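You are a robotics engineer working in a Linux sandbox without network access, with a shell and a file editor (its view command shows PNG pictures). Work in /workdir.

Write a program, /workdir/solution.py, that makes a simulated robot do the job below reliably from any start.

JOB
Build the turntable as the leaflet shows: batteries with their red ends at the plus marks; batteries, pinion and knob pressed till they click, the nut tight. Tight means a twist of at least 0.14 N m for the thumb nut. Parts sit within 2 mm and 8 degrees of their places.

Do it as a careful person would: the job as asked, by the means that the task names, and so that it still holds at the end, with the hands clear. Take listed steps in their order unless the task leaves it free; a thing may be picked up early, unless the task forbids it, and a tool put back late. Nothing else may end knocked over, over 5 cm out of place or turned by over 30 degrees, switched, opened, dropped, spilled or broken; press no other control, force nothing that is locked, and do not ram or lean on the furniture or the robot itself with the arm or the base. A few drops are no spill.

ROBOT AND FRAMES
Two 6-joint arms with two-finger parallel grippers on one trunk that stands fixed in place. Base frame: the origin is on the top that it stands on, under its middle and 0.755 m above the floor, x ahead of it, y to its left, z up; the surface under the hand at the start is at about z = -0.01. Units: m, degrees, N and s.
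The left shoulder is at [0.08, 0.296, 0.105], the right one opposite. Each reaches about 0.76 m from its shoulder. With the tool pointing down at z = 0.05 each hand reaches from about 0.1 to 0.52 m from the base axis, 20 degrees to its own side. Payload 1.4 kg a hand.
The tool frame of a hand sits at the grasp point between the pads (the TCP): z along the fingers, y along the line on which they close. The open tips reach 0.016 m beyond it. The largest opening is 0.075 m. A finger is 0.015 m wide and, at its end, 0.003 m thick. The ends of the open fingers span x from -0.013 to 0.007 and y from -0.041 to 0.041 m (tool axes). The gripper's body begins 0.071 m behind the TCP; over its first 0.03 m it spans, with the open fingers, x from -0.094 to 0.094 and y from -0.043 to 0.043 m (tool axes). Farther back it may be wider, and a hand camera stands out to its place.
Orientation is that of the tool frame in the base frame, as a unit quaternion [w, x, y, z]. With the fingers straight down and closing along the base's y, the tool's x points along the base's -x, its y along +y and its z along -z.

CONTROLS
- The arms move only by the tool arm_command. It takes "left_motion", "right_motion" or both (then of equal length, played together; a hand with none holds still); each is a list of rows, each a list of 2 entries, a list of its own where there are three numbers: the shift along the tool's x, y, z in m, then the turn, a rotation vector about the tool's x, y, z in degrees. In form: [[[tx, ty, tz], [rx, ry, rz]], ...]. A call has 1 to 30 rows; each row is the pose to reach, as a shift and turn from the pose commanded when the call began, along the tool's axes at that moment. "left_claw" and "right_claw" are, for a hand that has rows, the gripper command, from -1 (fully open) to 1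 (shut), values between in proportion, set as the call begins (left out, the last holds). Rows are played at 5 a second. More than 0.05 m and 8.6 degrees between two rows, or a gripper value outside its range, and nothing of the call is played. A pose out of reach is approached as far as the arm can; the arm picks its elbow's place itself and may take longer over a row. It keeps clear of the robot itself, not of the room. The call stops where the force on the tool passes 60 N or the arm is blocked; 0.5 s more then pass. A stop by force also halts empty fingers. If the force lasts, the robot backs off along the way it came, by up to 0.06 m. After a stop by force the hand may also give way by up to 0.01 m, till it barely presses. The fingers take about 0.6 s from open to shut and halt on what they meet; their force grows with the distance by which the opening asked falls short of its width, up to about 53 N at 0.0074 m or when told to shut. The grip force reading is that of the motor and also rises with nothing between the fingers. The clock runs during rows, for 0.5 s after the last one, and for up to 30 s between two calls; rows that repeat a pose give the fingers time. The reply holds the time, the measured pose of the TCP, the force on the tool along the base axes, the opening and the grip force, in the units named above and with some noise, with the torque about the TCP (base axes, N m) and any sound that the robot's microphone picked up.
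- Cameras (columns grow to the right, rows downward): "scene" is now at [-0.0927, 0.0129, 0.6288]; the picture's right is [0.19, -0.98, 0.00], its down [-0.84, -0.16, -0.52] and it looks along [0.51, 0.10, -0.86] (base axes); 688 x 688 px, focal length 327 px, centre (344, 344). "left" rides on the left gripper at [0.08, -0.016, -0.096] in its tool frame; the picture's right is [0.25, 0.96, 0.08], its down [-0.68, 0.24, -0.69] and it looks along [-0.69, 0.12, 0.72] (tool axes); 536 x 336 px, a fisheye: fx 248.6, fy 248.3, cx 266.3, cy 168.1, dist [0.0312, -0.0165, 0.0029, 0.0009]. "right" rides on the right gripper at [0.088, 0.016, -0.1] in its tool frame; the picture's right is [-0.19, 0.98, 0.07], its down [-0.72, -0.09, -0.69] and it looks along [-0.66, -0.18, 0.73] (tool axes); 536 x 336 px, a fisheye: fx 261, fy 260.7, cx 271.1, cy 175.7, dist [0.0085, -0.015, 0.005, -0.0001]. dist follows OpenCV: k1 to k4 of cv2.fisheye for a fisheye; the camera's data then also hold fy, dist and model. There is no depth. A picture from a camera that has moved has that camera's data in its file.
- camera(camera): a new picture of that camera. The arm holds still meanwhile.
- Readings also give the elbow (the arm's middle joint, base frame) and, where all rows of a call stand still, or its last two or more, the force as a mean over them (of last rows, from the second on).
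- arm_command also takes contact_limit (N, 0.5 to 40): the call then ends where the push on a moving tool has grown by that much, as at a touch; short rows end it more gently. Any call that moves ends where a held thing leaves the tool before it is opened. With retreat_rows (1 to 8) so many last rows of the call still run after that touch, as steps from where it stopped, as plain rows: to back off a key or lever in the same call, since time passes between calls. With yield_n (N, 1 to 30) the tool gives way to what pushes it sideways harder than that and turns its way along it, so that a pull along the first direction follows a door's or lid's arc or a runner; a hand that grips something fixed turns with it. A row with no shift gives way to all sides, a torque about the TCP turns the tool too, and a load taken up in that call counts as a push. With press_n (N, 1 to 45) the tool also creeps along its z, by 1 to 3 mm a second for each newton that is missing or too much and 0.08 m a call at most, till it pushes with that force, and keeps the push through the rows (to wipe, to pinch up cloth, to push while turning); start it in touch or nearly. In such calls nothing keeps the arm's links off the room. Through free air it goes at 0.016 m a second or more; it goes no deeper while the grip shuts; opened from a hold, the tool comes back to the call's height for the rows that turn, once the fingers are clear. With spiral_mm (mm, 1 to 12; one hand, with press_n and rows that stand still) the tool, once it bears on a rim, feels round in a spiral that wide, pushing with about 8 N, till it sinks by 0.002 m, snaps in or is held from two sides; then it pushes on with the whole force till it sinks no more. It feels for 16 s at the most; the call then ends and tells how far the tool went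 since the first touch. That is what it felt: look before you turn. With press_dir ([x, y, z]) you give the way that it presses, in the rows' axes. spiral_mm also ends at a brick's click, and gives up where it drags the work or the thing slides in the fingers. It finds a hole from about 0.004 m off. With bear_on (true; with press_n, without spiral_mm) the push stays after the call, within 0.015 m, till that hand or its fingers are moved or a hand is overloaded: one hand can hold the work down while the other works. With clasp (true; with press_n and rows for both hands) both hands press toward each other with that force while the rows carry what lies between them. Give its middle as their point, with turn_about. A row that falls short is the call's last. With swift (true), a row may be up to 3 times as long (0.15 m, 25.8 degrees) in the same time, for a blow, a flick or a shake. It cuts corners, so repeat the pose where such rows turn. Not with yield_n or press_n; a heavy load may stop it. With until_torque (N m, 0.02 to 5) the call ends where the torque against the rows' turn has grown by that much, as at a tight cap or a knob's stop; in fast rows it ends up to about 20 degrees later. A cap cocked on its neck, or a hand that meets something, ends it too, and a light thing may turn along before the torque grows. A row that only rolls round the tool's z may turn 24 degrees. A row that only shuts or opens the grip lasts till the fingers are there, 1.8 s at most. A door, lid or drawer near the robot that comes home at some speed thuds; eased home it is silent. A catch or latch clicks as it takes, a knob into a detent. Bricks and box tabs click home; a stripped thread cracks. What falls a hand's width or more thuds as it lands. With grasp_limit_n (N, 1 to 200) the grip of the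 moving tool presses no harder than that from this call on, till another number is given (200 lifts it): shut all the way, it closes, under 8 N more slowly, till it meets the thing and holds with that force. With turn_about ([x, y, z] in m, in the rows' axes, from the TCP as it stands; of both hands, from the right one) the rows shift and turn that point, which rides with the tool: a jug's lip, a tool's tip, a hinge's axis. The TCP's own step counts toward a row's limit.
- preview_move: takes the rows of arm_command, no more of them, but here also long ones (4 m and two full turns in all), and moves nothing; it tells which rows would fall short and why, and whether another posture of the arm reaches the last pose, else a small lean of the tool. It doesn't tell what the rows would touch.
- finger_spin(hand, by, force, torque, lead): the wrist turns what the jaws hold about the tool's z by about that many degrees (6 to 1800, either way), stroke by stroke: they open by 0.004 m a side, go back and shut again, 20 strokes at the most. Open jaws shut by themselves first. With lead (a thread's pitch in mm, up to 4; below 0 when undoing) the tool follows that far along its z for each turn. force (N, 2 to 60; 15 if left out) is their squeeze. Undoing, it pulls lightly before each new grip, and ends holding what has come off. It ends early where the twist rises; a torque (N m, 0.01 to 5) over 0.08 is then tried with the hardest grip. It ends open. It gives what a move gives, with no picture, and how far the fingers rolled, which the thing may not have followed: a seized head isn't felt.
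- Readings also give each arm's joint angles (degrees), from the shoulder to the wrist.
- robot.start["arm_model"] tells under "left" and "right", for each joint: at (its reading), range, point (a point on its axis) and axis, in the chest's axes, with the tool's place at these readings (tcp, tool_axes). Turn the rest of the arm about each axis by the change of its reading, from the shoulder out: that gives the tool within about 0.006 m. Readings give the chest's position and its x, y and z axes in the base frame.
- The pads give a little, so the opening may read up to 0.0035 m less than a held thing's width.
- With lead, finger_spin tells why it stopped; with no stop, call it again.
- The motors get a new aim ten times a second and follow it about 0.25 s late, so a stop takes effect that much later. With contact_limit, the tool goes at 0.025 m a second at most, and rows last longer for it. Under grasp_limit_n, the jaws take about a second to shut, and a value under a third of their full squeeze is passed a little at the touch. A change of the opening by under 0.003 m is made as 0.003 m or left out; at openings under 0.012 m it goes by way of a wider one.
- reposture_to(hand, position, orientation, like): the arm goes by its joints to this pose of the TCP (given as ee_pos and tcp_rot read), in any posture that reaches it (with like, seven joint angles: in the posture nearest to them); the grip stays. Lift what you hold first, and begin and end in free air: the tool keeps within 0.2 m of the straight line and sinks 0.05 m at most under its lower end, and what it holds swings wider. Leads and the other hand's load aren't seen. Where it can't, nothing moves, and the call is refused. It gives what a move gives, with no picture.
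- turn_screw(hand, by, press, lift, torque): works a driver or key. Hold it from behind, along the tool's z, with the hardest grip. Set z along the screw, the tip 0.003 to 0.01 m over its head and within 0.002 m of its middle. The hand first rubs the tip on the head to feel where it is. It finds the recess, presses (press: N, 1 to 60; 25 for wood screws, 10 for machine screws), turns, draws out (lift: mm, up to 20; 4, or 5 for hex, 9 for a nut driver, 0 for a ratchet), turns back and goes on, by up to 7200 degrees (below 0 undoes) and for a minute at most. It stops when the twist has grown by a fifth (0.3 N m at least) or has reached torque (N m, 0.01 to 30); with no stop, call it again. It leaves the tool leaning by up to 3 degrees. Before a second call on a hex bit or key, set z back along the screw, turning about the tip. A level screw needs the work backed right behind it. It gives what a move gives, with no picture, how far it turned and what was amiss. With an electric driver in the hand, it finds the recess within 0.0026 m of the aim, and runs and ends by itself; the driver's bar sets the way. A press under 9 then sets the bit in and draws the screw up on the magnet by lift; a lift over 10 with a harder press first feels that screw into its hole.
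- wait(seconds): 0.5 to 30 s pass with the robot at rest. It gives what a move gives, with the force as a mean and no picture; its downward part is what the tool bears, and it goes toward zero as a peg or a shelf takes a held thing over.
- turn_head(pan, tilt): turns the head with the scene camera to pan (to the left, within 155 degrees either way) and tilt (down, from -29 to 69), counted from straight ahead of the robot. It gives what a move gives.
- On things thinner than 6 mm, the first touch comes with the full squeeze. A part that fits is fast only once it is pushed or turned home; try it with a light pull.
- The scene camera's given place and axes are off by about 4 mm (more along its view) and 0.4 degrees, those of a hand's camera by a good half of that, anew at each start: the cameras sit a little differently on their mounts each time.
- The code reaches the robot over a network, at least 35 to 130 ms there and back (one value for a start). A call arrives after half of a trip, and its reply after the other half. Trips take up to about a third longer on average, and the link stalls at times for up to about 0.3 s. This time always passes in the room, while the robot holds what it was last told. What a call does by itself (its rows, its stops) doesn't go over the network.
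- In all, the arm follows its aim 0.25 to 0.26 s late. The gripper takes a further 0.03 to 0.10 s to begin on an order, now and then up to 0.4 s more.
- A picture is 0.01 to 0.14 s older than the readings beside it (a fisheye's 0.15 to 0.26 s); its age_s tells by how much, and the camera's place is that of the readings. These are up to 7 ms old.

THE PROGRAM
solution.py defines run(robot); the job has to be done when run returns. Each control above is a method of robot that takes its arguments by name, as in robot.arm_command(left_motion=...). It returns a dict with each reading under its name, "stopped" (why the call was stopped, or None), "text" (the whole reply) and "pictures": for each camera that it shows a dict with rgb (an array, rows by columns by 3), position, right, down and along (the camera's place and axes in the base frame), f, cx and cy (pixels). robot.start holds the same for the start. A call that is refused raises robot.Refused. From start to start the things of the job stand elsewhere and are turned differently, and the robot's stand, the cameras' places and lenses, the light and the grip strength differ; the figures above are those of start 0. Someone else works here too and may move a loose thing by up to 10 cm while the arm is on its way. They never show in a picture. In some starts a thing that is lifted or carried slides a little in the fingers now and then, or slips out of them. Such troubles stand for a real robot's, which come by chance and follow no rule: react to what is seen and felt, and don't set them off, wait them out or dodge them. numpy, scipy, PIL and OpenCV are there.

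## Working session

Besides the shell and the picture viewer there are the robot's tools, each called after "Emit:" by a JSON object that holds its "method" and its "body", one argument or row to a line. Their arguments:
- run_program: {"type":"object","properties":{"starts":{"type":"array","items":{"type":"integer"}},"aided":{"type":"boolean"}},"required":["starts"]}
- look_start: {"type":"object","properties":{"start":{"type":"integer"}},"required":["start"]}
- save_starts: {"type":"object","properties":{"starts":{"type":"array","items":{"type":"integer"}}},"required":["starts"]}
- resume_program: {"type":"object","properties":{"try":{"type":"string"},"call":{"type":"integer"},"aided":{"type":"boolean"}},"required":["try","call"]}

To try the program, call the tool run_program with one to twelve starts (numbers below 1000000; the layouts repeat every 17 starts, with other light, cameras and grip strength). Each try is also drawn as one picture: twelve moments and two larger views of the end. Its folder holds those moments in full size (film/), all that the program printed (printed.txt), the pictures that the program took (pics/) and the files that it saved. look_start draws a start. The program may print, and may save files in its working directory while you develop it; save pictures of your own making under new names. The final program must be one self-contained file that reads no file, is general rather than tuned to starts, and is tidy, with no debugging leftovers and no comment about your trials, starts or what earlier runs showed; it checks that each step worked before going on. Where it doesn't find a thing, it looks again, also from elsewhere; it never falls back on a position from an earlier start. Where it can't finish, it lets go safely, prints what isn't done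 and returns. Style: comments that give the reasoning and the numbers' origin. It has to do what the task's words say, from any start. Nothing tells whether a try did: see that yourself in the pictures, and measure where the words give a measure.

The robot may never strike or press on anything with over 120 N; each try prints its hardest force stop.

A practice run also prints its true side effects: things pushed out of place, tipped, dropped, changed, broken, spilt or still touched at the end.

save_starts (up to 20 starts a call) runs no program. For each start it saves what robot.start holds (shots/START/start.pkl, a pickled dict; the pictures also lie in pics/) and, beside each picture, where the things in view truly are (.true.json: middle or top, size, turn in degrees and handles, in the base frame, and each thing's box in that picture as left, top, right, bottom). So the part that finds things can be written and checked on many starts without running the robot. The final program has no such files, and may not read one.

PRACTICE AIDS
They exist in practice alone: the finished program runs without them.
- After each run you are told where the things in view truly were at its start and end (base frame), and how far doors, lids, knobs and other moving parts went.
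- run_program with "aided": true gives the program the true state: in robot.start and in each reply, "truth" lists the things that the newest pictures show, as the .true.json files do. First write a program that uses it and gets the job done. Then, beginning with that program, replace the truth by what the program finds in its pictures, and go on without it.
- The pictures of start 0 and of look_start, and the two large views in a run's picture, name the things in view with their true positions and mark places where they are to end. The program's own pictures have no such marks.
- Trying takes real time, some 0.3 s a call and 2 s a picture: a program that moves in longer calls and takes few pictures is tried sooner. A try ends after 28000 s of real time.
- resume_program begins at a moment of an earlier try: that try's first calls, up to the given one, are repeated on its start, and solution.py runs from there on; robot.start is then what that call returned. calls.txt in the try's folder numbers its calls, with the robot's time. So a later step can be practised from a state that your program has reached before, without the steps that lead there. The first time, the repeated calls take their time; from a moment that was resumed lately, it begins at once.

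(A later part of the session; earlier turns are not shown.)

```bash
cd /workdir && cat dev/fith.py dev/fitf.py dev/fitp.py dev/geo.py; python -c "
import pickle
print(pickle.load(open('dev/housing.pkl','rb')))"; ls dev
```

```text
from geo import *
WHITE=(.8,.8,.8);BLACK=(.15,.15,.16);RED=(.72,.17,.12);YELLOW=(.75,.58,.08);BLUE=(.15,.3,.68);STEEL=(.55,.55,.55)
P=dict(sx=65.5,sy=61.5,sr=11,sb=8.5,sz=25,fl=3,mx=33.8,my=50.9,mr=15,mb=12.5,mz=15,bx=47.1,by=27.9,br=4.5,bz=30,yx=37.2,yy=.3,yr=5,yz=37,rr=6.5,rz=45,
 kx=-82.7,ky=-88.8,kr=11,kz=45,wx=100,wy=105,wt=3,wz=45,c1=-26,cp=26,py0=25.7,py1=28.7,pw=9,pz=24,sw=5,stz=10,cy0=14,cy1=20,cx0=7.5,cx1=10,cz=19,plus=37,pl=5.5,pt=1.2,pin=2,bpz=42,ypz=49,spr=3,spz=86)
def make(P):
    g=type('P',(),P);f=g.fl
    s=[box((-g.wx,g.wx),(-g.wy,g.wy),(0,f),WHITE,False)]
    for k in(-1,1):
        s+=[box((k*g.wx,k*(g.wx-g.wt)),(-g.wy+10,g.wy-10),(0,g.wz),WHITE),box((-g.wx+10,g.wx-10),(k*g.wy,k*(g.wy-g.wt)),(0,g.wz),WHITE)]
        s+=[Tube(g.sr,f,g.sz,WHITE,(k*g.sx,j*g.sy),g.sb) for j in(-1,1)]
    s+=[Tube(g.mr,f,g.mz,BLACK,(g.mx,g.my),g.mb),Tube(g.br,f,g.bz,BLUE,(g.bx,g.by)),Tube(g.yr,f,g.yz,YELLOW,(g.yx,g.yy)),Tube(g.rr,f,g.rz,RED),Tube(g.kr,f,g.kz,WHITE,(g.kx,g.ky))]
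    s+=[Tube(g.pin,g.bz,g.bpz,STEEL,(g.bx,g.by),outlined=False),Tube(g.pin,g.yz,g.ypz,STEEL,(g.yx,g.yy),outlined=False),Tube(g.spr,g.rz,g.spz,STEEL,outlined=False)]
    for i in range(3):
        x=g.c1-i*g.cp
        s+=[box((x-g.pw,x+g.pw),(g.py0,g.py1),(f,g.pz),BLACK),box((x-g.pw,x+g.pw),(-g.py0,-g.py1),(f,g.pz),RED),box((x-g.sw,x+g.sw),(-g.py0,g.py0),(f,g.stz),BLACK)]
        s+=[box((x+a*g.cx0,x+a*g.cx1),(b*g.cy0,b*g.cy1),(f,g.cz),BLACK) for a in(-1,1) for b in(-1,1)]
        s+=[box((x-g.pl,x+g.pl),(-g.plus-g.pt,-g.plus+g.pt),(f,f+.3),RED),box((x-g.pt,x+g.pt),(-g.plus-g.pl,-g.plus+g.pl),(f,f+.3),RED)]
    return s
def fingers(w):
    return [Block([(x,k*(w/2+y),z) for x,y,z in [(-5,-1,18),(5,-1,18),(-5,5,18),(5,5,18),(10,-1,-70),(8,22,-70),(-60,-1,-70),(-60,22,-70)]],BLACK,False) for k in(-1,1)]+[box((-94,6),(-48,48),(-100,-68),BLACK,False)]
if __name__=='__main__':
    run='../runs/005_start3'
    S=pickle.load(open(run+'/shots.pkl','rb'));poses=pickle.load(open(run+'/poses.pkl','rb'))
    H=shift(.3147,.1547,-.001)@turn(z=-1.1);obs=[]
    for s,(t,R) in zip(S,poses):
        T=np.eye(4);T[:3,:3]=R;T[:3,3]=t
        obs.append([Picture(s),inverse(T)@H,[(fingers(75),inverse(campose(s))@readpose(s['read'],s['cam']))],[20]*3+[8]*3,inverse(T)@H])
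    free=[k for k in P if k not in('wx','wy','fl','pin','bpz','ypz','spr','spz')]
    for it in range(8):
        t=time.time();sup=[];m=make(P)
        for o in obs:
            f=Fit(o[0],m,o[1],o[3],o[2],reaches=(4,));o[1]=o[4]=f.pose;sup.append(f.support)
        P,sd=refine(make,P,free,obs,reach=4,scale=2 if it<4 else 1)
        print(time.time()-t,np.mean(sup),np.min(sup))
    print({k:round(float(v),2) for k,v in P.items()})
    pickle.dump((P,[o[1] for o in obs]),open('housing.pkl','wb'))
    save('/tmp/a.png',tile([draw(obs[i][0],[Outline(obs[i][0],make(P),obs[i][1],obs[i][2]).pixels],size=700,pad=0) for i in(4,16,44,60)],2))
from geo import *
GREY=(.16,.16,.16)
P=dict(b0=5,b1=6,b2=6,a0=-5,a1=-30,a2=-70,i0=0,i1=.7,i2=2.7,o0=2,o1=6.3,o2=23,z0=16,z1=-11)
def make(P,w):
    g=type('P',(),P)
    sec=lambda k,a,b,i,o,z:[(x,k*(w/2+y),z) for x in(a,b) for y in(i,o)]
    s=[]
    for k in(-1,1):
        A,B,C=sec(k,g.a0,g.b0,g.i0,g.o0,g.z0),sec(k,g.a1,g.b1,g.i1,g.o1,g.z1),sec(k,g.a2,g.b2,g.i2,g.o2,-48)
        s+=[Block(A+B,GREY),Block(B+C,GREY),box((-94,7),(k*(w/2),k*(w/2+25)),(-70,-46),GREY,False)]
    return s+[box((-94,7),(-48,48),(-100,-60),GREY,False)]
if __name__=='__main__':
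  obs=[]
  for f in sorted(glob.glob('../shots/*/start.pkl')):
    d=pickle.load(open(f,'rb'))
    for side in('left','right'):
        s=d['pictures'][side];g=inverse(campose(s))@readpose(d,side);obs.append([Picture(s),g,(),[2.3]*3+[.25]*3,g,d[side+'_gripper_width']*1e3,f[9:-10]+side])
  for st in(3,13):
    for s in pickle.load(open(f'../runs/006_start{st}/shots.pkl','rb')):
        if s['tag']=='finger': g=inverse(campose(s))@readpose(s['read'],s['cam']);obs.append([Picture(s),g,(),[2.3]*3+[.25]*3,g,s['read'][s['cam']+'_gripper_width']*1e3,'F%d'%st+s['cam']])
  import geo
  for it in range(7):
    sup=[]
    for o in obs:
        m=make(P,o[5]);f=Fit(o[0],m,o[4],o[3],start=slid(o[0],m,o[4],(),15) if it<2 else o[1],reaches=(8,4) if it<2 else (3,));o[1]=f.pose;sup.append(f.support)
    # shared dimensions over different openings
    free=list(P);H=np.eye(len(free))/4;gg=np.zeros(len(free))
    for o,su in zip(obs,sup):
        if su<.7 and it>1: continue
        pic,pose=o[:2];s0=make(P,o[5]);alts=[make({**P,k:P[k]+.02},o[5]) for k in free];ol=Outline(pic,s0,pose)
        f,st=ol.matches(4);tr=np.clip((st-.015)/.045,0,1)*st/(st[:,:1]+1e-6);l=tr/(1+(f/(2 if it<3 else 1))**2)**2;e=f[np.arange(len(f)),l.argmax(1)];w=l.max(1)*.3
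        A=ol.jacobian(pose);B=np.array([((pic.pixels(apply(pose,remap_points(s0,a,ol.points,ol.owners)))-ol.pixels)*ol.normals).sum(1)/.02 for a in alts]).T
        pr=np.diag(np.array(o[3],float)**-2);AA=np.linalg.inv(A.T*w@A+pr);BA=B.T*w@A
        H+=B.T*w@B-BA@AA@BA.T;gg+=B.T*w@e-BA@AA@(A.T*w@e+pr@difference(pose,o[4]))
    P={k:P[k]+x for k,x in zip(free,np.linalg.solve(H,gg))}
    print(np.median(sup),{k:round(float(v),2) for k,v in P.items()})
  D=np.array([difference(o[4],o[1]) for o in obs]);print(D[:-28].mean(0),D[:-28].std(0),np.sort(sup)[:12])
  for o,d,su in zip(obs,D,sup):
    if o[6][0]=='F': print(o[6],round(o[5]),d,round(su,2))
  save('/tmp/a.png',tile([draw(obs[i][0],[Outline(obs[i][0],make(P,obs[i][5]),obs[i][1]).pixels],size=600,pad=5) for i in(0,-25)],2))
from geo import *
from scipy.optimize import least_squares
import fitf
FP={'b0': 7.26, 'b1': 7.25, 'b2': 7.33, 'a0': -5.12, 'a1': -28.24, 'a2': -60.5, 'i0': -0.21, 'i1': 0.59, 'i2': 2.99, 'o0': 2.5, 'o1': 7.25, 'o2': 22.08, 'z0': 14.54, 'z1': -12.12}
BLACK=(.15,.15,.16);RED=(.72,.17,.12);YELLOW=(.75,.58,.08);BLUE=(.15,.3,.68);STEEL=(.6,.6,.6);BRASS=(.55,.36,.08);GREEN=(.12,.38,.2)
def G(P): return type('P',(),P)
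def gear(c): return lambda P:[Tube(P['r'],0,P['t'],c),Tube(P['r2'],P['t'],P['h'],c,bore=P['b'])]
MODELS={
'blue gear':(gear(BLUE),dict(r=20,t=5,r2=8,h=14,b=2.3),14),
'yellow gear':(gear(YELLOW),dict(r=21,t=5,r2=8,h=14,b=2.3),14),
'red gear':(lambda P:[Tube(P['r'],0,P['t'],RED),Tube(P['r2'],P['t'],P['t2'],RED),box((-P['s'],P['s']),(-P['s'],P['s']),(P['t2'],P['h']),RED),Tube(P['b'],P['h'],P['h']+.05,(.15,.03,.03))],dict(r=28,t=5,r2=11,t2=8,s=7,h=17.5,b=3.3),17.5),
'ball post':(lambda P:[Tube(P['r'],0,P['t'],BLACK),Tube(P['r2'],P['t'],P['h'],STEEL)],dict(r=8,t=41,r2=4.5,h=43),45.5),
'motor':(lambda P:[Tube(P['r0'],0,P['t'],BLACK),Tube(P['r'],P['t'],P['h'],(.45,.35,.25),lid=STEEL),Tube(P['r2'],P['h'],P['h2'],BRASS),Tube(1,P['h2'],32,STEEL,outlined=False)],dict(r0=12,t=2,r=12,h=21,r2=3.5,h2=22.5),32),
'pinion':(lambda P:[Tube(P['r'],0,P['h'],(.35,.2,.05),lid=BRASS,bore=P['b'])],dict(r=7.2,h=12,b=1.5),12),
'thumb nut':(lambda P:[Tube(P['r'],0,P['h'],(.4,.26,.06),lid=BRASS)],dict(r=14,h=15),15),
'speed knob':(lambda P:[Tube(P['r'],0,P['h'],BLACK)],dict(r=10,h=16),16),
'platter':(lambda P:[Tube(P['r'],0,P['t'],BLACK),Tube(P['r2'],P['t'],P['h'],BLACK,lid=STEEL),box((-P['s'],P['s']),(-P['s'],P['s']),(P['h'],P['h']+.05),(.25,.25,.25))],dict(r=98,t=4,r2=15,h=22,s=7.5),22),
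'battery':(lambda P:[Tube(P['r'],P['a'],P['b'],GREEN),Tube(P['r2'],P['b'],P['c'],RED)],dict(r=7.2,r2=7.2,a=-25,b=8,c=24),0),
}
ALL=pickle.load(open('calib.pkl','rb'));OBS={}
for st in(3,13):
    S=pickle.load(open(f'../runs/006_start{st}/shots.pkl','rb'))
    for side in('left','right'):
        s=[s for s in S if s['tag']=='finger' and s['cam']==side][0];g=inverse(campose(s))@readpose(s['read'],side);fm=fitf.make(FP,75);pic=Picture(s)
        X=inverse(Fit(pic,fm,g,[2.3]*3+[.1]*3,start=slid(pic,fm,g,(),15)).pose)
        K=Linkage(side);o=[x for x in ALL[st] if x['side']==side];H=o[0]['H']@shift(0,0,.005)
        res=lambda v:np.array([difference(K.true_pose(x['read'],v),H@inverse(x['pose'])@inverse(X)) for x in o])
        K.errors=least_squares(lambda v:np.r_[(res(v)/[1,1,1,.2,.2,.2]).ravel(),(v-K.USUAL)/K.SPREAD],K.USUAL).x;print(st,side,K.errors,res(K.errors).std(0))
        for s in S:
            if s['cam']!=side or s['tag'] in('hull','finger'): continue
            cam=K.true_pose(readpose(s['read'],side))@X;pic=Picture(s)
            for t in s['truth']:
                if t['name'] not in MODELS or t['tilt']>2: continue
                T=shift(*t['centre'])@turn(z=t['yaw'])@(turn(y=90) if t['name']=='battery' else shift(z=-MODELS[t['name']][2]/2*MM));g=inverse(cam)@T
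                if length(g[:3,3])<.24 and pic.shows(pic.pixels(g[:3,3]),25) and not np.isfinite(cast_rays([(fm,inverse(X))],np.zeros(3),unit(g[None,:3,3]))[0][0]): OBS.setdefault(t['name'],[]).append([pic,g,[(fm,inverse(X))],[2.5,2.5,2,.5,.5,1],g])
ims=[]
for n,(make,P,_) in MODELS.items():
    obs=OBS[n];free=[k for k in P if k not in(('a',) if n=='battery' else ('h',) if 'gear' in n or n=='platter' else ())]
    for it in range(6):
        sup=[]
        for o in obs:
            m=make(P);f=Fit(o[0],m,o[4],o[3],o[2],start=slid(o[0],m,o[4],o[2],10) if it<2 else o[1],reaches=(6,3) if it<2 else (3,));o[1]=f.pose;sup.append(f.support)
        P,sd=refine(make,P,free,[o for o,s in zip(obs,sup) if s>=np.percentile(sup,25)],sig=1,scale=1.5 if it<3 else .8)
    D=np.array([difference(o[4],o[1]) for o in obs])
    print(n,len(obs),np.median(sup).round(2),{k:round(float(v),2) for k,v in P.items()},np.median(D,0),D.std(0)[:3])
    o=min(obs,key=lambda o:length(o[1][:3,3]));ims.append(draw(o[0],[Outline(o[0],make(P),o[1],o[2]).pixels],size=280,pad=8))
save('/tmp/a.png',tile(ims,5))
# joint fit of model dimensions and poses
from lib import *
def remap_points(s0,s1,pts,owners):
    out=pts.copy()
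    for i,(a,b) in enumerate(zip(s0,s1)):
        m=owners==i
        if not m.any(): continue
        p=pts[m]
        if isinstance(a,Tube):
            d=p-a.centre;r=np.hypot(d[:,0],d[:,1]);r1=np.where(abs(r-a.radius)<1e-7,b.radius,b.bore)
            out[m]=b.centre+np.c_[d[:,:2]*(r1/r)[:,None],b.bottom+(d[:,2]-a.bottom)/(a.top-a.bottom)*(b.top-b.bottom)]
        elif not np.array_equal(a.corners,b.corners):
            best=np.full(len(p),9.);o=p.copy()
            for u,v in a.edges:
                e=a.corners[v]-a.corners[u];t=(p-a.corners[u])@e/(e@e);d=length(a.corners[u]+t[:,None]*e-p);k=(d<best)&(t>0)&(t<1)
                o[k]=(b.corners[u]+t[:,None]*(b.corners[v]-b.corners[u]))[k];best[k]=d[k]
            out[m]=o
    return out
def refine(make,P,free,obs,sig=3,reach=3,scale=.7):
    """obs: list of (picture,pose,others,spread,guess)"""
    s0=make(P);alts=[make({**P,k:P[k]+.02}) for k in free];H=np.eye(len(free))/sig**2;g=np.zeros(len(free))
    for pic,pose,others,spread,guess in obs:
        o=Outline(pic,s0,pose,others)
        if len(o.points)<10: continue
        f,st=o.matches(reach);tr=np.clip((st-.015)/.045,0,1)*st/(st[:,:1]+1e-6)
        l=tr/(1+(f/scale)**2)**2;e=f[np.arange(len(f)),l.argmax(1)];w=l.max(1)
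        A=o.jacobian(pose);B=np.array([((pic.pixels(apply(pose,remap_points(s0,a,o.points,o.owners)))-o.pixels)*o.normals).sum(1)/.02 for a in alts]).T
        pr=np.diag(np.array(spread,float)**-2)
        AA=np.linalg.inv(A.T*w@A+pr);BA=B.T*w@A
        H+=B.T*w@B-BA@AA@BA.T;g+=B.T*w@e-BA@AA@(A.T*w@e+pr@difference(pose,guess))
    d=np.linalg.solve(H,g)
    return {**P,**{k:P[k]+x for k,x in zip(free,d)}},np.sqrt(np.diag(np.linalg.inv(H)))
({'sx': np.float64(66.05317370543793), 'sy': np.float64(62.01876458859869), 'sr': np.float64(11.000660900501288), 'sb': np.float64(8.653705923402098), 'sz': np.float64(18.233090003782593), 'fl': 3, 'mx': np.float64(32.60654266476729), 'my': np.float64(50.6089333171292), 'mr': np.float64(14.924879738817516), 'mb': np.float64(12.44028349750068), 'mz': np.float64(11.498406148758127), 'bx': np.float64(46.1363297219533), 'by': np.float64(27.233274750008015), 'br': np.float64(4.709524698045855), 'bz': np.float64(25.312410141081102), 'yx': np.float64(36.16824148655345), 'yy': np.float64(-0.1241273951076338), 'yr': np.float64(4.700261973784095), 'yz': np.float64(31.960260416288158), 'rr': np.float64(6.662565109723238), 'rz': np.float64(41.43979639772993), 'kx': np.float64(-84.10957500868523), 'ky': np.float64(-89.11389041669351), 'kr': np.float64(11.075705067943002), 'kz': np.float64(38.69083265498806), 'wx': 100, 'wy': 105, 'wt': np.float64(2.8654273890356996), 'wz': np.float64(36.54193821904822), 'c1': np.float64(-25.947528430337844), 'cp': np.float64(26.079374619928828), 'py0': np.float64(26.056369718991856), 'py1': np.float64(29.259047975737715), 'pw': np.float64(8.575890876701422), 'pz': np.float64(18.10435930340889), 'sw': np.float64(5.021438184912764), 'stz': np.float64(5.919196349487847), 'cy0': np.float64(14.287733212726256), 'cy1':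 np.float64(19.825890866114193), 'cx0': np.float64(7.907546582213664), 'cx1': np.float64(10.455615089244407), 'cz': np.float64(13.762257277536579), 'plus': np.float64(39.139435906568764), 'pl': np.float64(5.762876563137883), 'pt': np.float64(1.3997563261836294), 'pin': 2, 'bpz': 42, 'ypz': 49, 'spr': 3, 'spz': 86}, [array([[ 0.8777757 , -0.47808958,  0.03066233,  0.02019422],
       [-0.35383965, -0.60384265,  0.71426295, -0.11264154],
       [-0.32296645, -0.6378122 , -0.69920545,  0.23808778],
       [ 0.        ,  0.        ,  0.        ,  1.        ]]), array([[ 0.61624208, -0.71606324,  0.32787061, -0.04680281],
       [-0.70342634, -0.31322666,  0.63802855, -0.10780287],
       [-0.35417097, -0.62381287, -0.6967212 ,  0.20432737],
       [ 0.        ,  0.        ,  0.        ,  1.        ]]), array([[ 0.94740633, -0.23148356,  0.22099006, -0.02473045],
       [-0.32002993, -0.68214408,  0.65746506, -0.02654702],
       [-0.00144529, -0.69360999, -0.72034928,  0.29841551],
       [ 0.        ,  0.        ,  0.        ,  1.        ]]), array([[ 0.93068123, -0.36267358,  0.04796174,  0.00221875],
       [-0.29012289, -0.65184506,  0.70066163, -0.15774808],
       [-0.22284784, -0.66600743, -0.71187987,  0.2095605 ],
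       [ 0.        ,  0.        ,  0.        ,  1.        ]]), array([[ 0.96213045, -0.13941111,  0.23424248, -0.07105439],
       [-0.23071343, -0.87413444,  0.42738775, -0.10021911],
       [ 0.14517682, -0.46524566, -0.87319538,  0.21377552],
       [ 0.        ,  0.        ,  0.        ,  1.        ]]), array([[ 0.96937159, -0.23912674,  0.05600999,  0.00567021],
       [-0.20925114, -0.68474998,  0.69809127, -0.04196016],
       [-0.12857945, -0.68843   , -0.71381472,  0.28121922],
       [ 0.        ,  0.        ,  0.        ,  1.        ]]), array([[ 0.99123985,  0.12233866,  0.04976762, -0.06127631],
       [ 0.05109614, -0.70269243,  0.70965664, -0.11686886],
       [ 0.12178977, -0.700897  , -0.70278777,  0.19037513],
       [ 0.        ,  0.        ,  0.        ,  1.        ]]), array([[ 0.97322308,  0.22596968,  0.04212528, -0.05765539],
       [ 0.13246932, -0.70113708,  0.70061307, -0.08754909],
       [ 0.18785291, -0.6762725 , -0.71229684,  0.26563732],
       [ 0.        ,  0.        ,  0.        ,  1.        ]]), array([[ 0.77162586,  0.52429431, -0.36015135,  0.07889536],
< truncated lines 182-193 >
...e+00,
         1.00000000e+00]]), array([[ 0.84898007,  0.52729749,  0.0344992 ,  0.04969397],
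       [ 0.35393322, -0.61590329,  0.7038426 , -0.1192503 ],
       [ 0.39238261, -0.58533793, -0.70951772,  0.2081967 ],
       [ 0.        ,  0.        ,  0.        ,  1.        ]]), array([[ 0.58500652,  0.80696445,  0.08109099,  0.04773464],
       [ 0.6051173 , -0.50086494,  0.61884357, -0.06590544],
       [ 0.54000039, -0.31295796, -0.78131741,  0.25240193],
       [ 0.        ,  0.        ,  0.        ,  1.        ]]), array([[ 0.95505247,  0.29292328, -0.04550529,  0.04830962],
       [ 0.2089462 , -0.55630849,  0.80427753, -0.1382126 ],
       [ 0.21027663, -0.7776354 , -0.592509  ,  0.25306701],
       [ 0.        ,  0.        ,  0.        ,  1.        ]]), array([[ 0.63681184,  0.76630437,  0.08513689, -0.04966481],
       [ 0.56089019, -0.53619084,  0.63079439, -0.04974093],
       [ 0.52903012, -0.35394489, -0.77126529,  0.2850884 ],
       [ 0.        ,  0.        ,  0.        ,  1.        ]]), array([[ 0.33828792,  0.93992209,  0.04591023, -0.04641765],
       [ 0.66013995, -0.27179463,  0.7002449 , -0.11598655],
       [ 0.6706538 , -0.20657721, -0.71242496,  0.20501215],
       [ 0.        ,  0.        ,  0.        ,  1.        ]]), array([[ 0.57220033,  0.81962249,  0.02838577,  0.03101573],
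       [ 0.57344631, -0.42460264,  0.70062253, -0.06943453],
       [ 0.58629866, -0.38461872, -0.71296727,  0.25518936],
       [ 0.        ,  0.        ,  0.        ,  1.        ]]), array([[ 0.77442137,  0.63159839,  0.03681038, -0.00415215],
       [ 0.4209949 , -0.55787801,  0.71521704, -0.1378895 ],
       [ 0.47226564, -0.53838238, -0.69793236,  0.21686128],
       [ 0.        ,  0.        ,  0.        ,  1.        ]]), array([[ 0.26436514,  0.96390867,  0.03148248,  0.03389055],
       [ 0.68676795, -0.21107324,  0.6955558 , -0.10057146],
       [ 0.67709738, -0.16225955, -0.71778199,  0.26486929],
       [ 0.        ,  0.        ,  0.        ,  1.        ]]), array([[-0.4168623 ,  0.90846841,  0.03018224,  0.0281725 ],
       [ 0.65887859,  0.27912687,  0.69854648, -0.128999  ],
       [ 0.62618274,  0.31108412, -0.71492786,  0.19664332],
       [ 0.        ,  0.        ,  0.        ,  1.        ]]), array([[ 0.39363633,  0.91871082,  0.03195113,  0.07387383],
       [ 0.64616765, -0.30124823,  0.70122526, -0.07558284],
       [ 0.65384846, -0.25538195, -0.71222346,  0.25927692],
       [ 0.        ,  0.        ,  0.        ,  1.        ]]), array([[ 0.11969686,  0.98800538,  0.09756042,  0.01572681],
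       [ 0.49290825, -0.14443974,  0.85800852, -0.13072688],
       [ 0.86180864, -0.05461259, -0.50428498,  0.20255249],
       [ 0.        ,  0.        ,  0.        ,  1.        ]]), array([[ 0.15020459,  0.98811544,  0.03265671,  0.03609493],
       [ 0.69321969, -0.12881325,  0.70912171, -0.0436882 ],
       [ 0.70490073, -0.08387506, -0.70432942,  0.28142864],
       [ 0.        ,  0.        ,  0.        ,  1.        ]]), array([[-0.34143367,  0.93951965,  0.02694206,  0.00772079],
       [ 0.68096826,  0.22751179,  0.69607515, -0.09742354],
       [ 0.64784665,  0.25601018, -0.71746324,  0.21604903],
       [ 0.        ,  0.        ,  0.        ,  1.        ]]), array([[-0.46661961,  0.88414895,  0.02338324, -0.05556796],
       [ 0.53770374,  0.26258976,  0.80119992, -0.09666843],
       [ 0.70223986,  0.38642885, -0.59793972,  0.26783194],
       [ 0.        ,  0.        ,  0.        ,  1.        ]]), array([[ 0.13648495,  0.98990983,  0.03808394,  0.04549514],
       [ 0.7046911 , -0.12403626,  0.69858819, -0.03073949],
       [ 0.6962631 , -0.06850936, -0.71450973,  0.31287667],
       [ 0.        ,  0.        ,  0.        ,  1.        ]]), array([[-0.25130211,  0.95548321, -0.1545933 ,  0.06927537],
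       [ 0.58500201,  0.27718189,  0.76219606, -0.0446368 ],
       [ 0.771116  ,  0.10110409, -0.628616  ,  0.29942362],
       [ 0.        ,  0.        ,  0.        ,  1.        ]]), array([[-0.45797245,  0.88838186,  0.03223204,  0.0123179 ],
       [ 0.64909159,  0.30940131,  0.69494672, -0.02700453],
       [ 0.60740542,  0.33918799, -0.71833847,  0.33758137],
       [ 0.        ,  0.        ,  0.        ,  1.        ]]), array([[-0.11498216,  0.98037536, -0.16013513,  0.03444597],
       [ 0.49235936,  0.196255  ,  0.84797773, -0.13902985],
       [ 0.86276379,  0.01865828, -0.50526281,  0.27544954],
       [ 0.        ,  0.        ,  0.        ,  1.        ]]), array([[-0.75313454,  0.65169029,  0.08993406, -0.00730352],
       [ 0.46778363,  0.4343756 ,  0.76973782, -0.11625813],
       [ 0.4625655 ,  0.62178582, -0.63199332,  0.225178  ],
       [ 0.        ,  0.        ,  0.        ,  1.        ]]), array([[-0.64858915,  0.76068008,  0.02641851,  0.02428727],
       [ 0.55540849,  0.44926233,  0.6997748 , -0.09016727],
       [ 0.5204359 ,  0.46853941, -0.71387485,  0.22696977],
       [ 0.        ,  0.        ,  0.        ,  1.        ]]), array([[-0.6485406 ,  0.76030807,  0.03642443, -0.01719259],
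       [ 0.56750481,  0.45108065,  0.68881386, -0.03466525],
       [ 0.50728038,  0.46739479, -0.7240226 ,  0.31289974],
       [ 0.        ,  0.        ,  0.        ,  1.        ]]), array([[-0.73830712,  0.67409208,  0.02241568,  0.0517479 ],
       [ 0.49761923,  0.52198702,  0.69275151, -0.10376158],
       [ 0.45527761,  0.52261784, -0.72082792,  0.23779179],
       [ 0.        ,  0.        ,  0.        ,  1.        ]]), array([[-0.75453363,  0.65579318,  0.02478502, -0.08289414],
       [ 0.48772223,  0.53508697,  0.68978907, -0.06596216],
       [ 0.43909683,  0.53255726, -0.72358603,  0.29416656],
       [ 0.        ,  0.        ,  0.        ,  1.        ]]), array([[-5.80690269e-01,  8.04938119e-01, -1.21956697e-01,
         1.19027824e-04],
       [ 2.79396076e-01,  3.37739256e-01,  8.98815903e-01,
        -1.04205124e-01],
       [ 7.64680747e-01,  4.87859425e-01, -4.21018452e-01,
         2.70104706e-01],
       [ 0.00000000e+00,  0.00000000e+00,  0.00000000e+00,
         1.00000000e+00]]), array([[-0.50018141,  0.86565798,  0.02132662,  0.04416273],
       [ 0.62126934,  0.34159844,  0.70521976, -0.05801162],
       [ 0.60319397,  0.36598739, -0.70866795,  0.29723047],
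       [ 0.        ,  0.        ,  0.        ,  1.        ]]), array([[-0.73557075,  0.6733127 , -0.07473742, -0.04995531],
       [ 0.36086448,  0.48280096,  0.79792234, -0.11193593],
       [ 0.57333454,  0.55995825, -0.5981089 ,  0.29561222],
       [ 0.        ,  0.        ,  0.        ,  1.        ]]), array([[-0.60184985,  0.7976695 ,  0.03873141, -0.02547286],
       [ 0.58838826,  0.41010859,  0.69685738, -0.04692405],
       [ 0.53997779,  0.44219262, -0.71616316,  0.31205672],
       [ 0.        ,  0.        ,  0.        ,  1.        ]]), array([[-0.53298373,  0.84589509,  0.01974435, -0.06017841],
       [ 0.60935819,  0.36754723,  0.70256077, -0.09622587],
       [ 0.58703572,  0.38648484, -0.7113498 ,  0.23550478],
       [ 0.        ,  0.        ,  0.        ,  1.        ]]), array([[-0.92110412,  0.3448267 ,  0.18072562, -0.02894297],
       [ 0.38048121,  0.69899387,  0.60550939, -0.04443057],
       [ 0.0824697 ,  0.62649989, -0.77504622,  0.2682378 ],
       [ 0.        ,  0.        ,  0.        ,  1.        ]]), array([[-0.69302033,  0.7201865 ,  0.03246875, -0.04155095],
       [ 0.53791601,  0.48659017,  0.6883868 , -0.06241671],
       [ 0.4799679 ,  0.49453151, -0.72461673,  0.26385938],
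       [ 0.        ,  0.        ,  0.        ,  1.        ]]), array([[-0.43217937,  0.9012743 ,  0.03042415,  0.05265258],
       [ 0.65731484,  0.29173971,  0.6948562 , -0.03037831],
       [ 0.6173801 ,  0.32030076, -0.71850486,  0.28331017],
       [ 0.        ,  0.        ,  0.        ,  1.        ]]), array([[-0.96594546,  0.24353661, -0.08740304,  0.00517652],
       [ 0.12603979,  0.73788038,  0.66305846, -0.08655879],
       [ 0.225972  ,  0.62946204, -0.74344751,  0.31371869],
       [ 0.        ,  0.        ,  0.        ,  1.        ]]), array([[-0.67203874,  0.74020544,  0.02144394, -0.050968  ],
       [ 0.54291132,  0.47280704,  0.69404668, -0.04049925],
       [ 0.50359828,  0.47806841, -0.71961056,  0.31344087],
       [ 0.        ,  0.        ,  0.        ,  1.        ]]), array([[-0.90470558,  0.42601302,  0.00455164, -0.06121218],
       [ 0.26124519,  0.54629253,  0.79581117, -0.06631396],
       [ 0.33653939,  0.72116391, -0.60552775,  0.26717133],
       [ 0.        ,  0.        ,  0.        ,  1.        ]]), array([[-0.82326955,  0.56690935,  0.02900062,  0.00178936],
       [ 0.42540914,  0.58234392,  0.69275004, -0.02945056],
       [ 0.37583814,  0.58265715, -0.72059444,  0.32854226],
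       [ 0.        ,  0.        ,  0.        ,  1.        ]]), array([[-0.99263018, -0.11477722,  0.03887817,  0.0139048 ],
       [-0.05697576,  0.72517894,  0.68619914, -0.11012495],
       [-0.10695366,  0.67892686, -0.72637403,  0.21164035],
       [ 0.        ,  0.        ,  0.        ,  1.        ]]), array([[-0.94274278,  0.29475081,  0.15607055, -0.01515543],
       [ 0.3303942 ,  0.76142058,  0.55774401, -0.00735195],
       [ 0.04556017,  0.57737394, -0.81520771,  0.28279343],
       [ 0.        ,  0.        ,  0.        ,  1.        ]]), array([[-0.80695613,  0.5891044 ,  0.04216411,  0.04198686],
       [ 0.4513626 ,  0.56908308,  0.68732543, -0.02621088],
       [ 0.38091156,  0.57367277, -0.72512478,  0.29465972],
       [ 0.        ,  0.        ,  0.        ,  1.        ]]), array([[-0.68069481,  0.73092498,  0.04902301,  0.0234195 ],
       [ 0.5528872 ,  0.46868434,  0.688949  , -0.00409336],
       [ 0.48059372,  0.4960682 , -0.72315007,  0.35865734],
       [ 0.        ,  0.        ,  0.        ,  1.        ]]), array([[-0.11033345,  0.97179547,  0.20842287,  0.04321987],
       [ 0.67024204, -0.08209554,  0.73758791, -0.05540873],
       [ 0.73389518,  0.22107438, -0.6422803 ,  0.33219082],
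       [ 0.        ,  0.        ,  0.        ,  1.        ]]), array([[ 0.34846534,  0.77088337,  0.53320797,  0.05859129],
       [ 0.49495481, -0.63441954,  0.59374371, -0.10153787],
       [ 0.7959847 ,  0.05701474, -0.60262565,  0.32143261],
       [ 0.        ,  0.        ,  0.        ,  1.        ]]), array([[-0.17815709,  0.95052524,  0.25448342,  0.06075885],
       [ 0.77430113, -0.02417268,  0.63235547, -0.02002098],
       [ 0.60722138,  0.30970541, -0.73168624,  0.35655163],
       [ 0.        ,  0.        ,  0.        ,  1.        ]]), array([[-0.02596738,  0.98223964,  0.18582513,  0.05664396],
       [ 0.5569878 , -0.14014402,  0.81861117, -0.09303879],
       [ 0.83011463,  0.12475952, -0.54345632,  0.25983766],
       [ 0.        ,  0.        ,  0.        ,  1.        ]]), array([[-0.04559598,  0.88591971,  0.46159211,  0.01750293],
       [ 0.7110369 , -0.29578059,  0.63791878, -0.12008691],
       [ 0.7016748 ,  0.35729556, -0.6164352 ,  0.24829776],
       [ 0.        ,  0.        ,  0.        ,  1.        ]]), array([[ 0.07500462,  0.89374467,  0.44226097,  0.007667  ],
       [ 0.8068519 , -0.31501244,  0.49975711, -0.12018047],
       [ 0.58597296,  0.31935501, -0.74474698,  0.26490375],
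       [ 0.        ,  0.        ,  0.        ,  1.        ]]), array([[-0.6778163 ,  0.67477496, -0.29196544,  0.02705714],
       [ 0.16389742,  0.52578848,  0.83467605, -0.07669228],
       [ 0.71673057,  0.51790465, -0.46698188,  0.33967918],
       [ 0.        ,  0.        ,  0.        ,  1.        ]]), array([[-0.34425865,  0.93005649,  0.12837796,  0.01131231],
       [ 0.73542166,  0.18212451,  0.65267576,  0.02422035],
       [ 0.58364456,  0.31910121, -0.74668162,  0.33259226],
       [ 0.        ,  0.        ,  0.        ,  1.        ]]), array([[-0.70474125,  0.70781903, -0.04829078,  0.03482071],
       [ 0.38637046,  0.4399955 ,  0.81063051, -0.0611785 ],
       [ 0.59502743,  0.55262663, -0.58356334,  0.35946391],
       [ 0.        ,  0.        ,  0.        ,  1.        ]]), array([[-0.60936802,  0.79189958,  0.03956847,  0.07535931],
       [ 0.48283611,  0.33103373,  0.81073175, -0.01590675],
       [ 0.62891963,  0.51313909, -0.58407908,  0.43855719],
       [ 0.        ,  0.        ,  0.        ,  1.        ]]), array([[-0.83546333,  0.54788918, -0.04264359, -0.01499289],
       [ 0.30306169,  0.52408033,  0.795923  , -0.03330728],
       [ 0.45842627,  0.65204084, -0.60389411,  0.28830045],
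       [ 0.        ,  0.        ,  0.        ,  1.        ]]), array([[-0.87797816,  0.4786974 , -0.00177359, -0.01306644],
       [ 0.20969792,  0.38793198,  0.89751633, -0.08469751],
       [ 0.43032676,  0.78762782, -0.44097765,  0.36781106],
       [ 0.        ,  0.        ,  0.        ,  1.        ]]), array([[-7.66524394e-01,  6.42151321e-01,  9.05726724e-03,
         5.32577835e-02],
       [ 3.81532860e-01,  4.43993697e-01,  8.10741805e-01,
        -4.03092583e-04],
       [ 5.16597551e-01,  6.24909016e-01, -5.85333829e-01,
         4.36714403e-01],
       [ 0.00000000e+00,  0.00000000e+00,  0.00000000e+00,
         1.00000000e+00]]), array([[-0.85365411,  0.51969596,  0.03450751,  0.04453402],
       [ 0.335076  ,  0.49725828,  0.80028637, -0.04609251],
       [ 0.39874644,  0.69473039, -0.59862422,  0.3406058 ],
       [ 0.        ,  0.        ,  0.        ,  1.        ]]), array([[-0.84588172,  0.52212409,  0.10895204,  0.10811477],
       [ 0.40148949,  0.48882837,  0.77450178, -0.02960453],
       [ 0.35112719,  0.69888   , -0.62311832,  0.32889841],
       [ 0.        ,  0.        ,  0.        ,  1.        ]]), array([[-0.86259911,  0.41653598, -0.28708981,  0.03987437],
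       [-0.05072417,  0.49342241,  0.8683095 , -0.03110353],
       [ 0.50333869,  0.76356539, -0.40449729,  0.33071167],
       [ 0.        ,  0.        ,  0.        ,  1.        ]]), array([[-0.88801529,  0.2067301 ,  0.41072073, -0.03014735],
       [ 0.45978669,  0.38950036,  0.79805117, -0.03201812],
       [ 0.00500532,  0.89752556, -0.44093402,  0.40649122],
       [ 0.        ,  0.        ,  0.        ,  1.        ]]), array([[-0.67468444, -0.73411136, -0.0766904 , -0.07310758],
       [-0.58757229,  0.47129423,  0.65775417, -0.05079795],
       [-0.44672107,  0.48883766, -0.74931838,  0.29421035],
       [ 0.        ,  0.        ,  0.        ,  1.        ]]), array([[-0.97441877, -0.22283915,  0.02916796,  0.01948061],
       [-0.08780934,  0.49696914,  0.86331408, -0.03649704],
       [-0.20687576,  0.83866822, -0.50382341,  0.32403925],
       [ 0.        ,  0.        ,  0.        ,  1.        ]]), array([[-0.72414019, -0.65357837, -0.2201279 , -0.05161481],
       [-0.54286151,  0.34333104,  0.76643668, -0.03743095],
       [-0.4253497 ,  0.67450657, -0.60342235,  0.29808355],
       [ 0.        ,  0.        ,  0.        ,  1.        ]])])
__pycache__
ba.py
calib.pkl
cam0.py
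core0.py
fitf.py
fith.py
fith2.py
fitp.py
geo.py
housing.pkl
k0.py
kin.py
lay.py
lib.py
mont.py
sfm.py
slices.py
v1.py
v2.py
```

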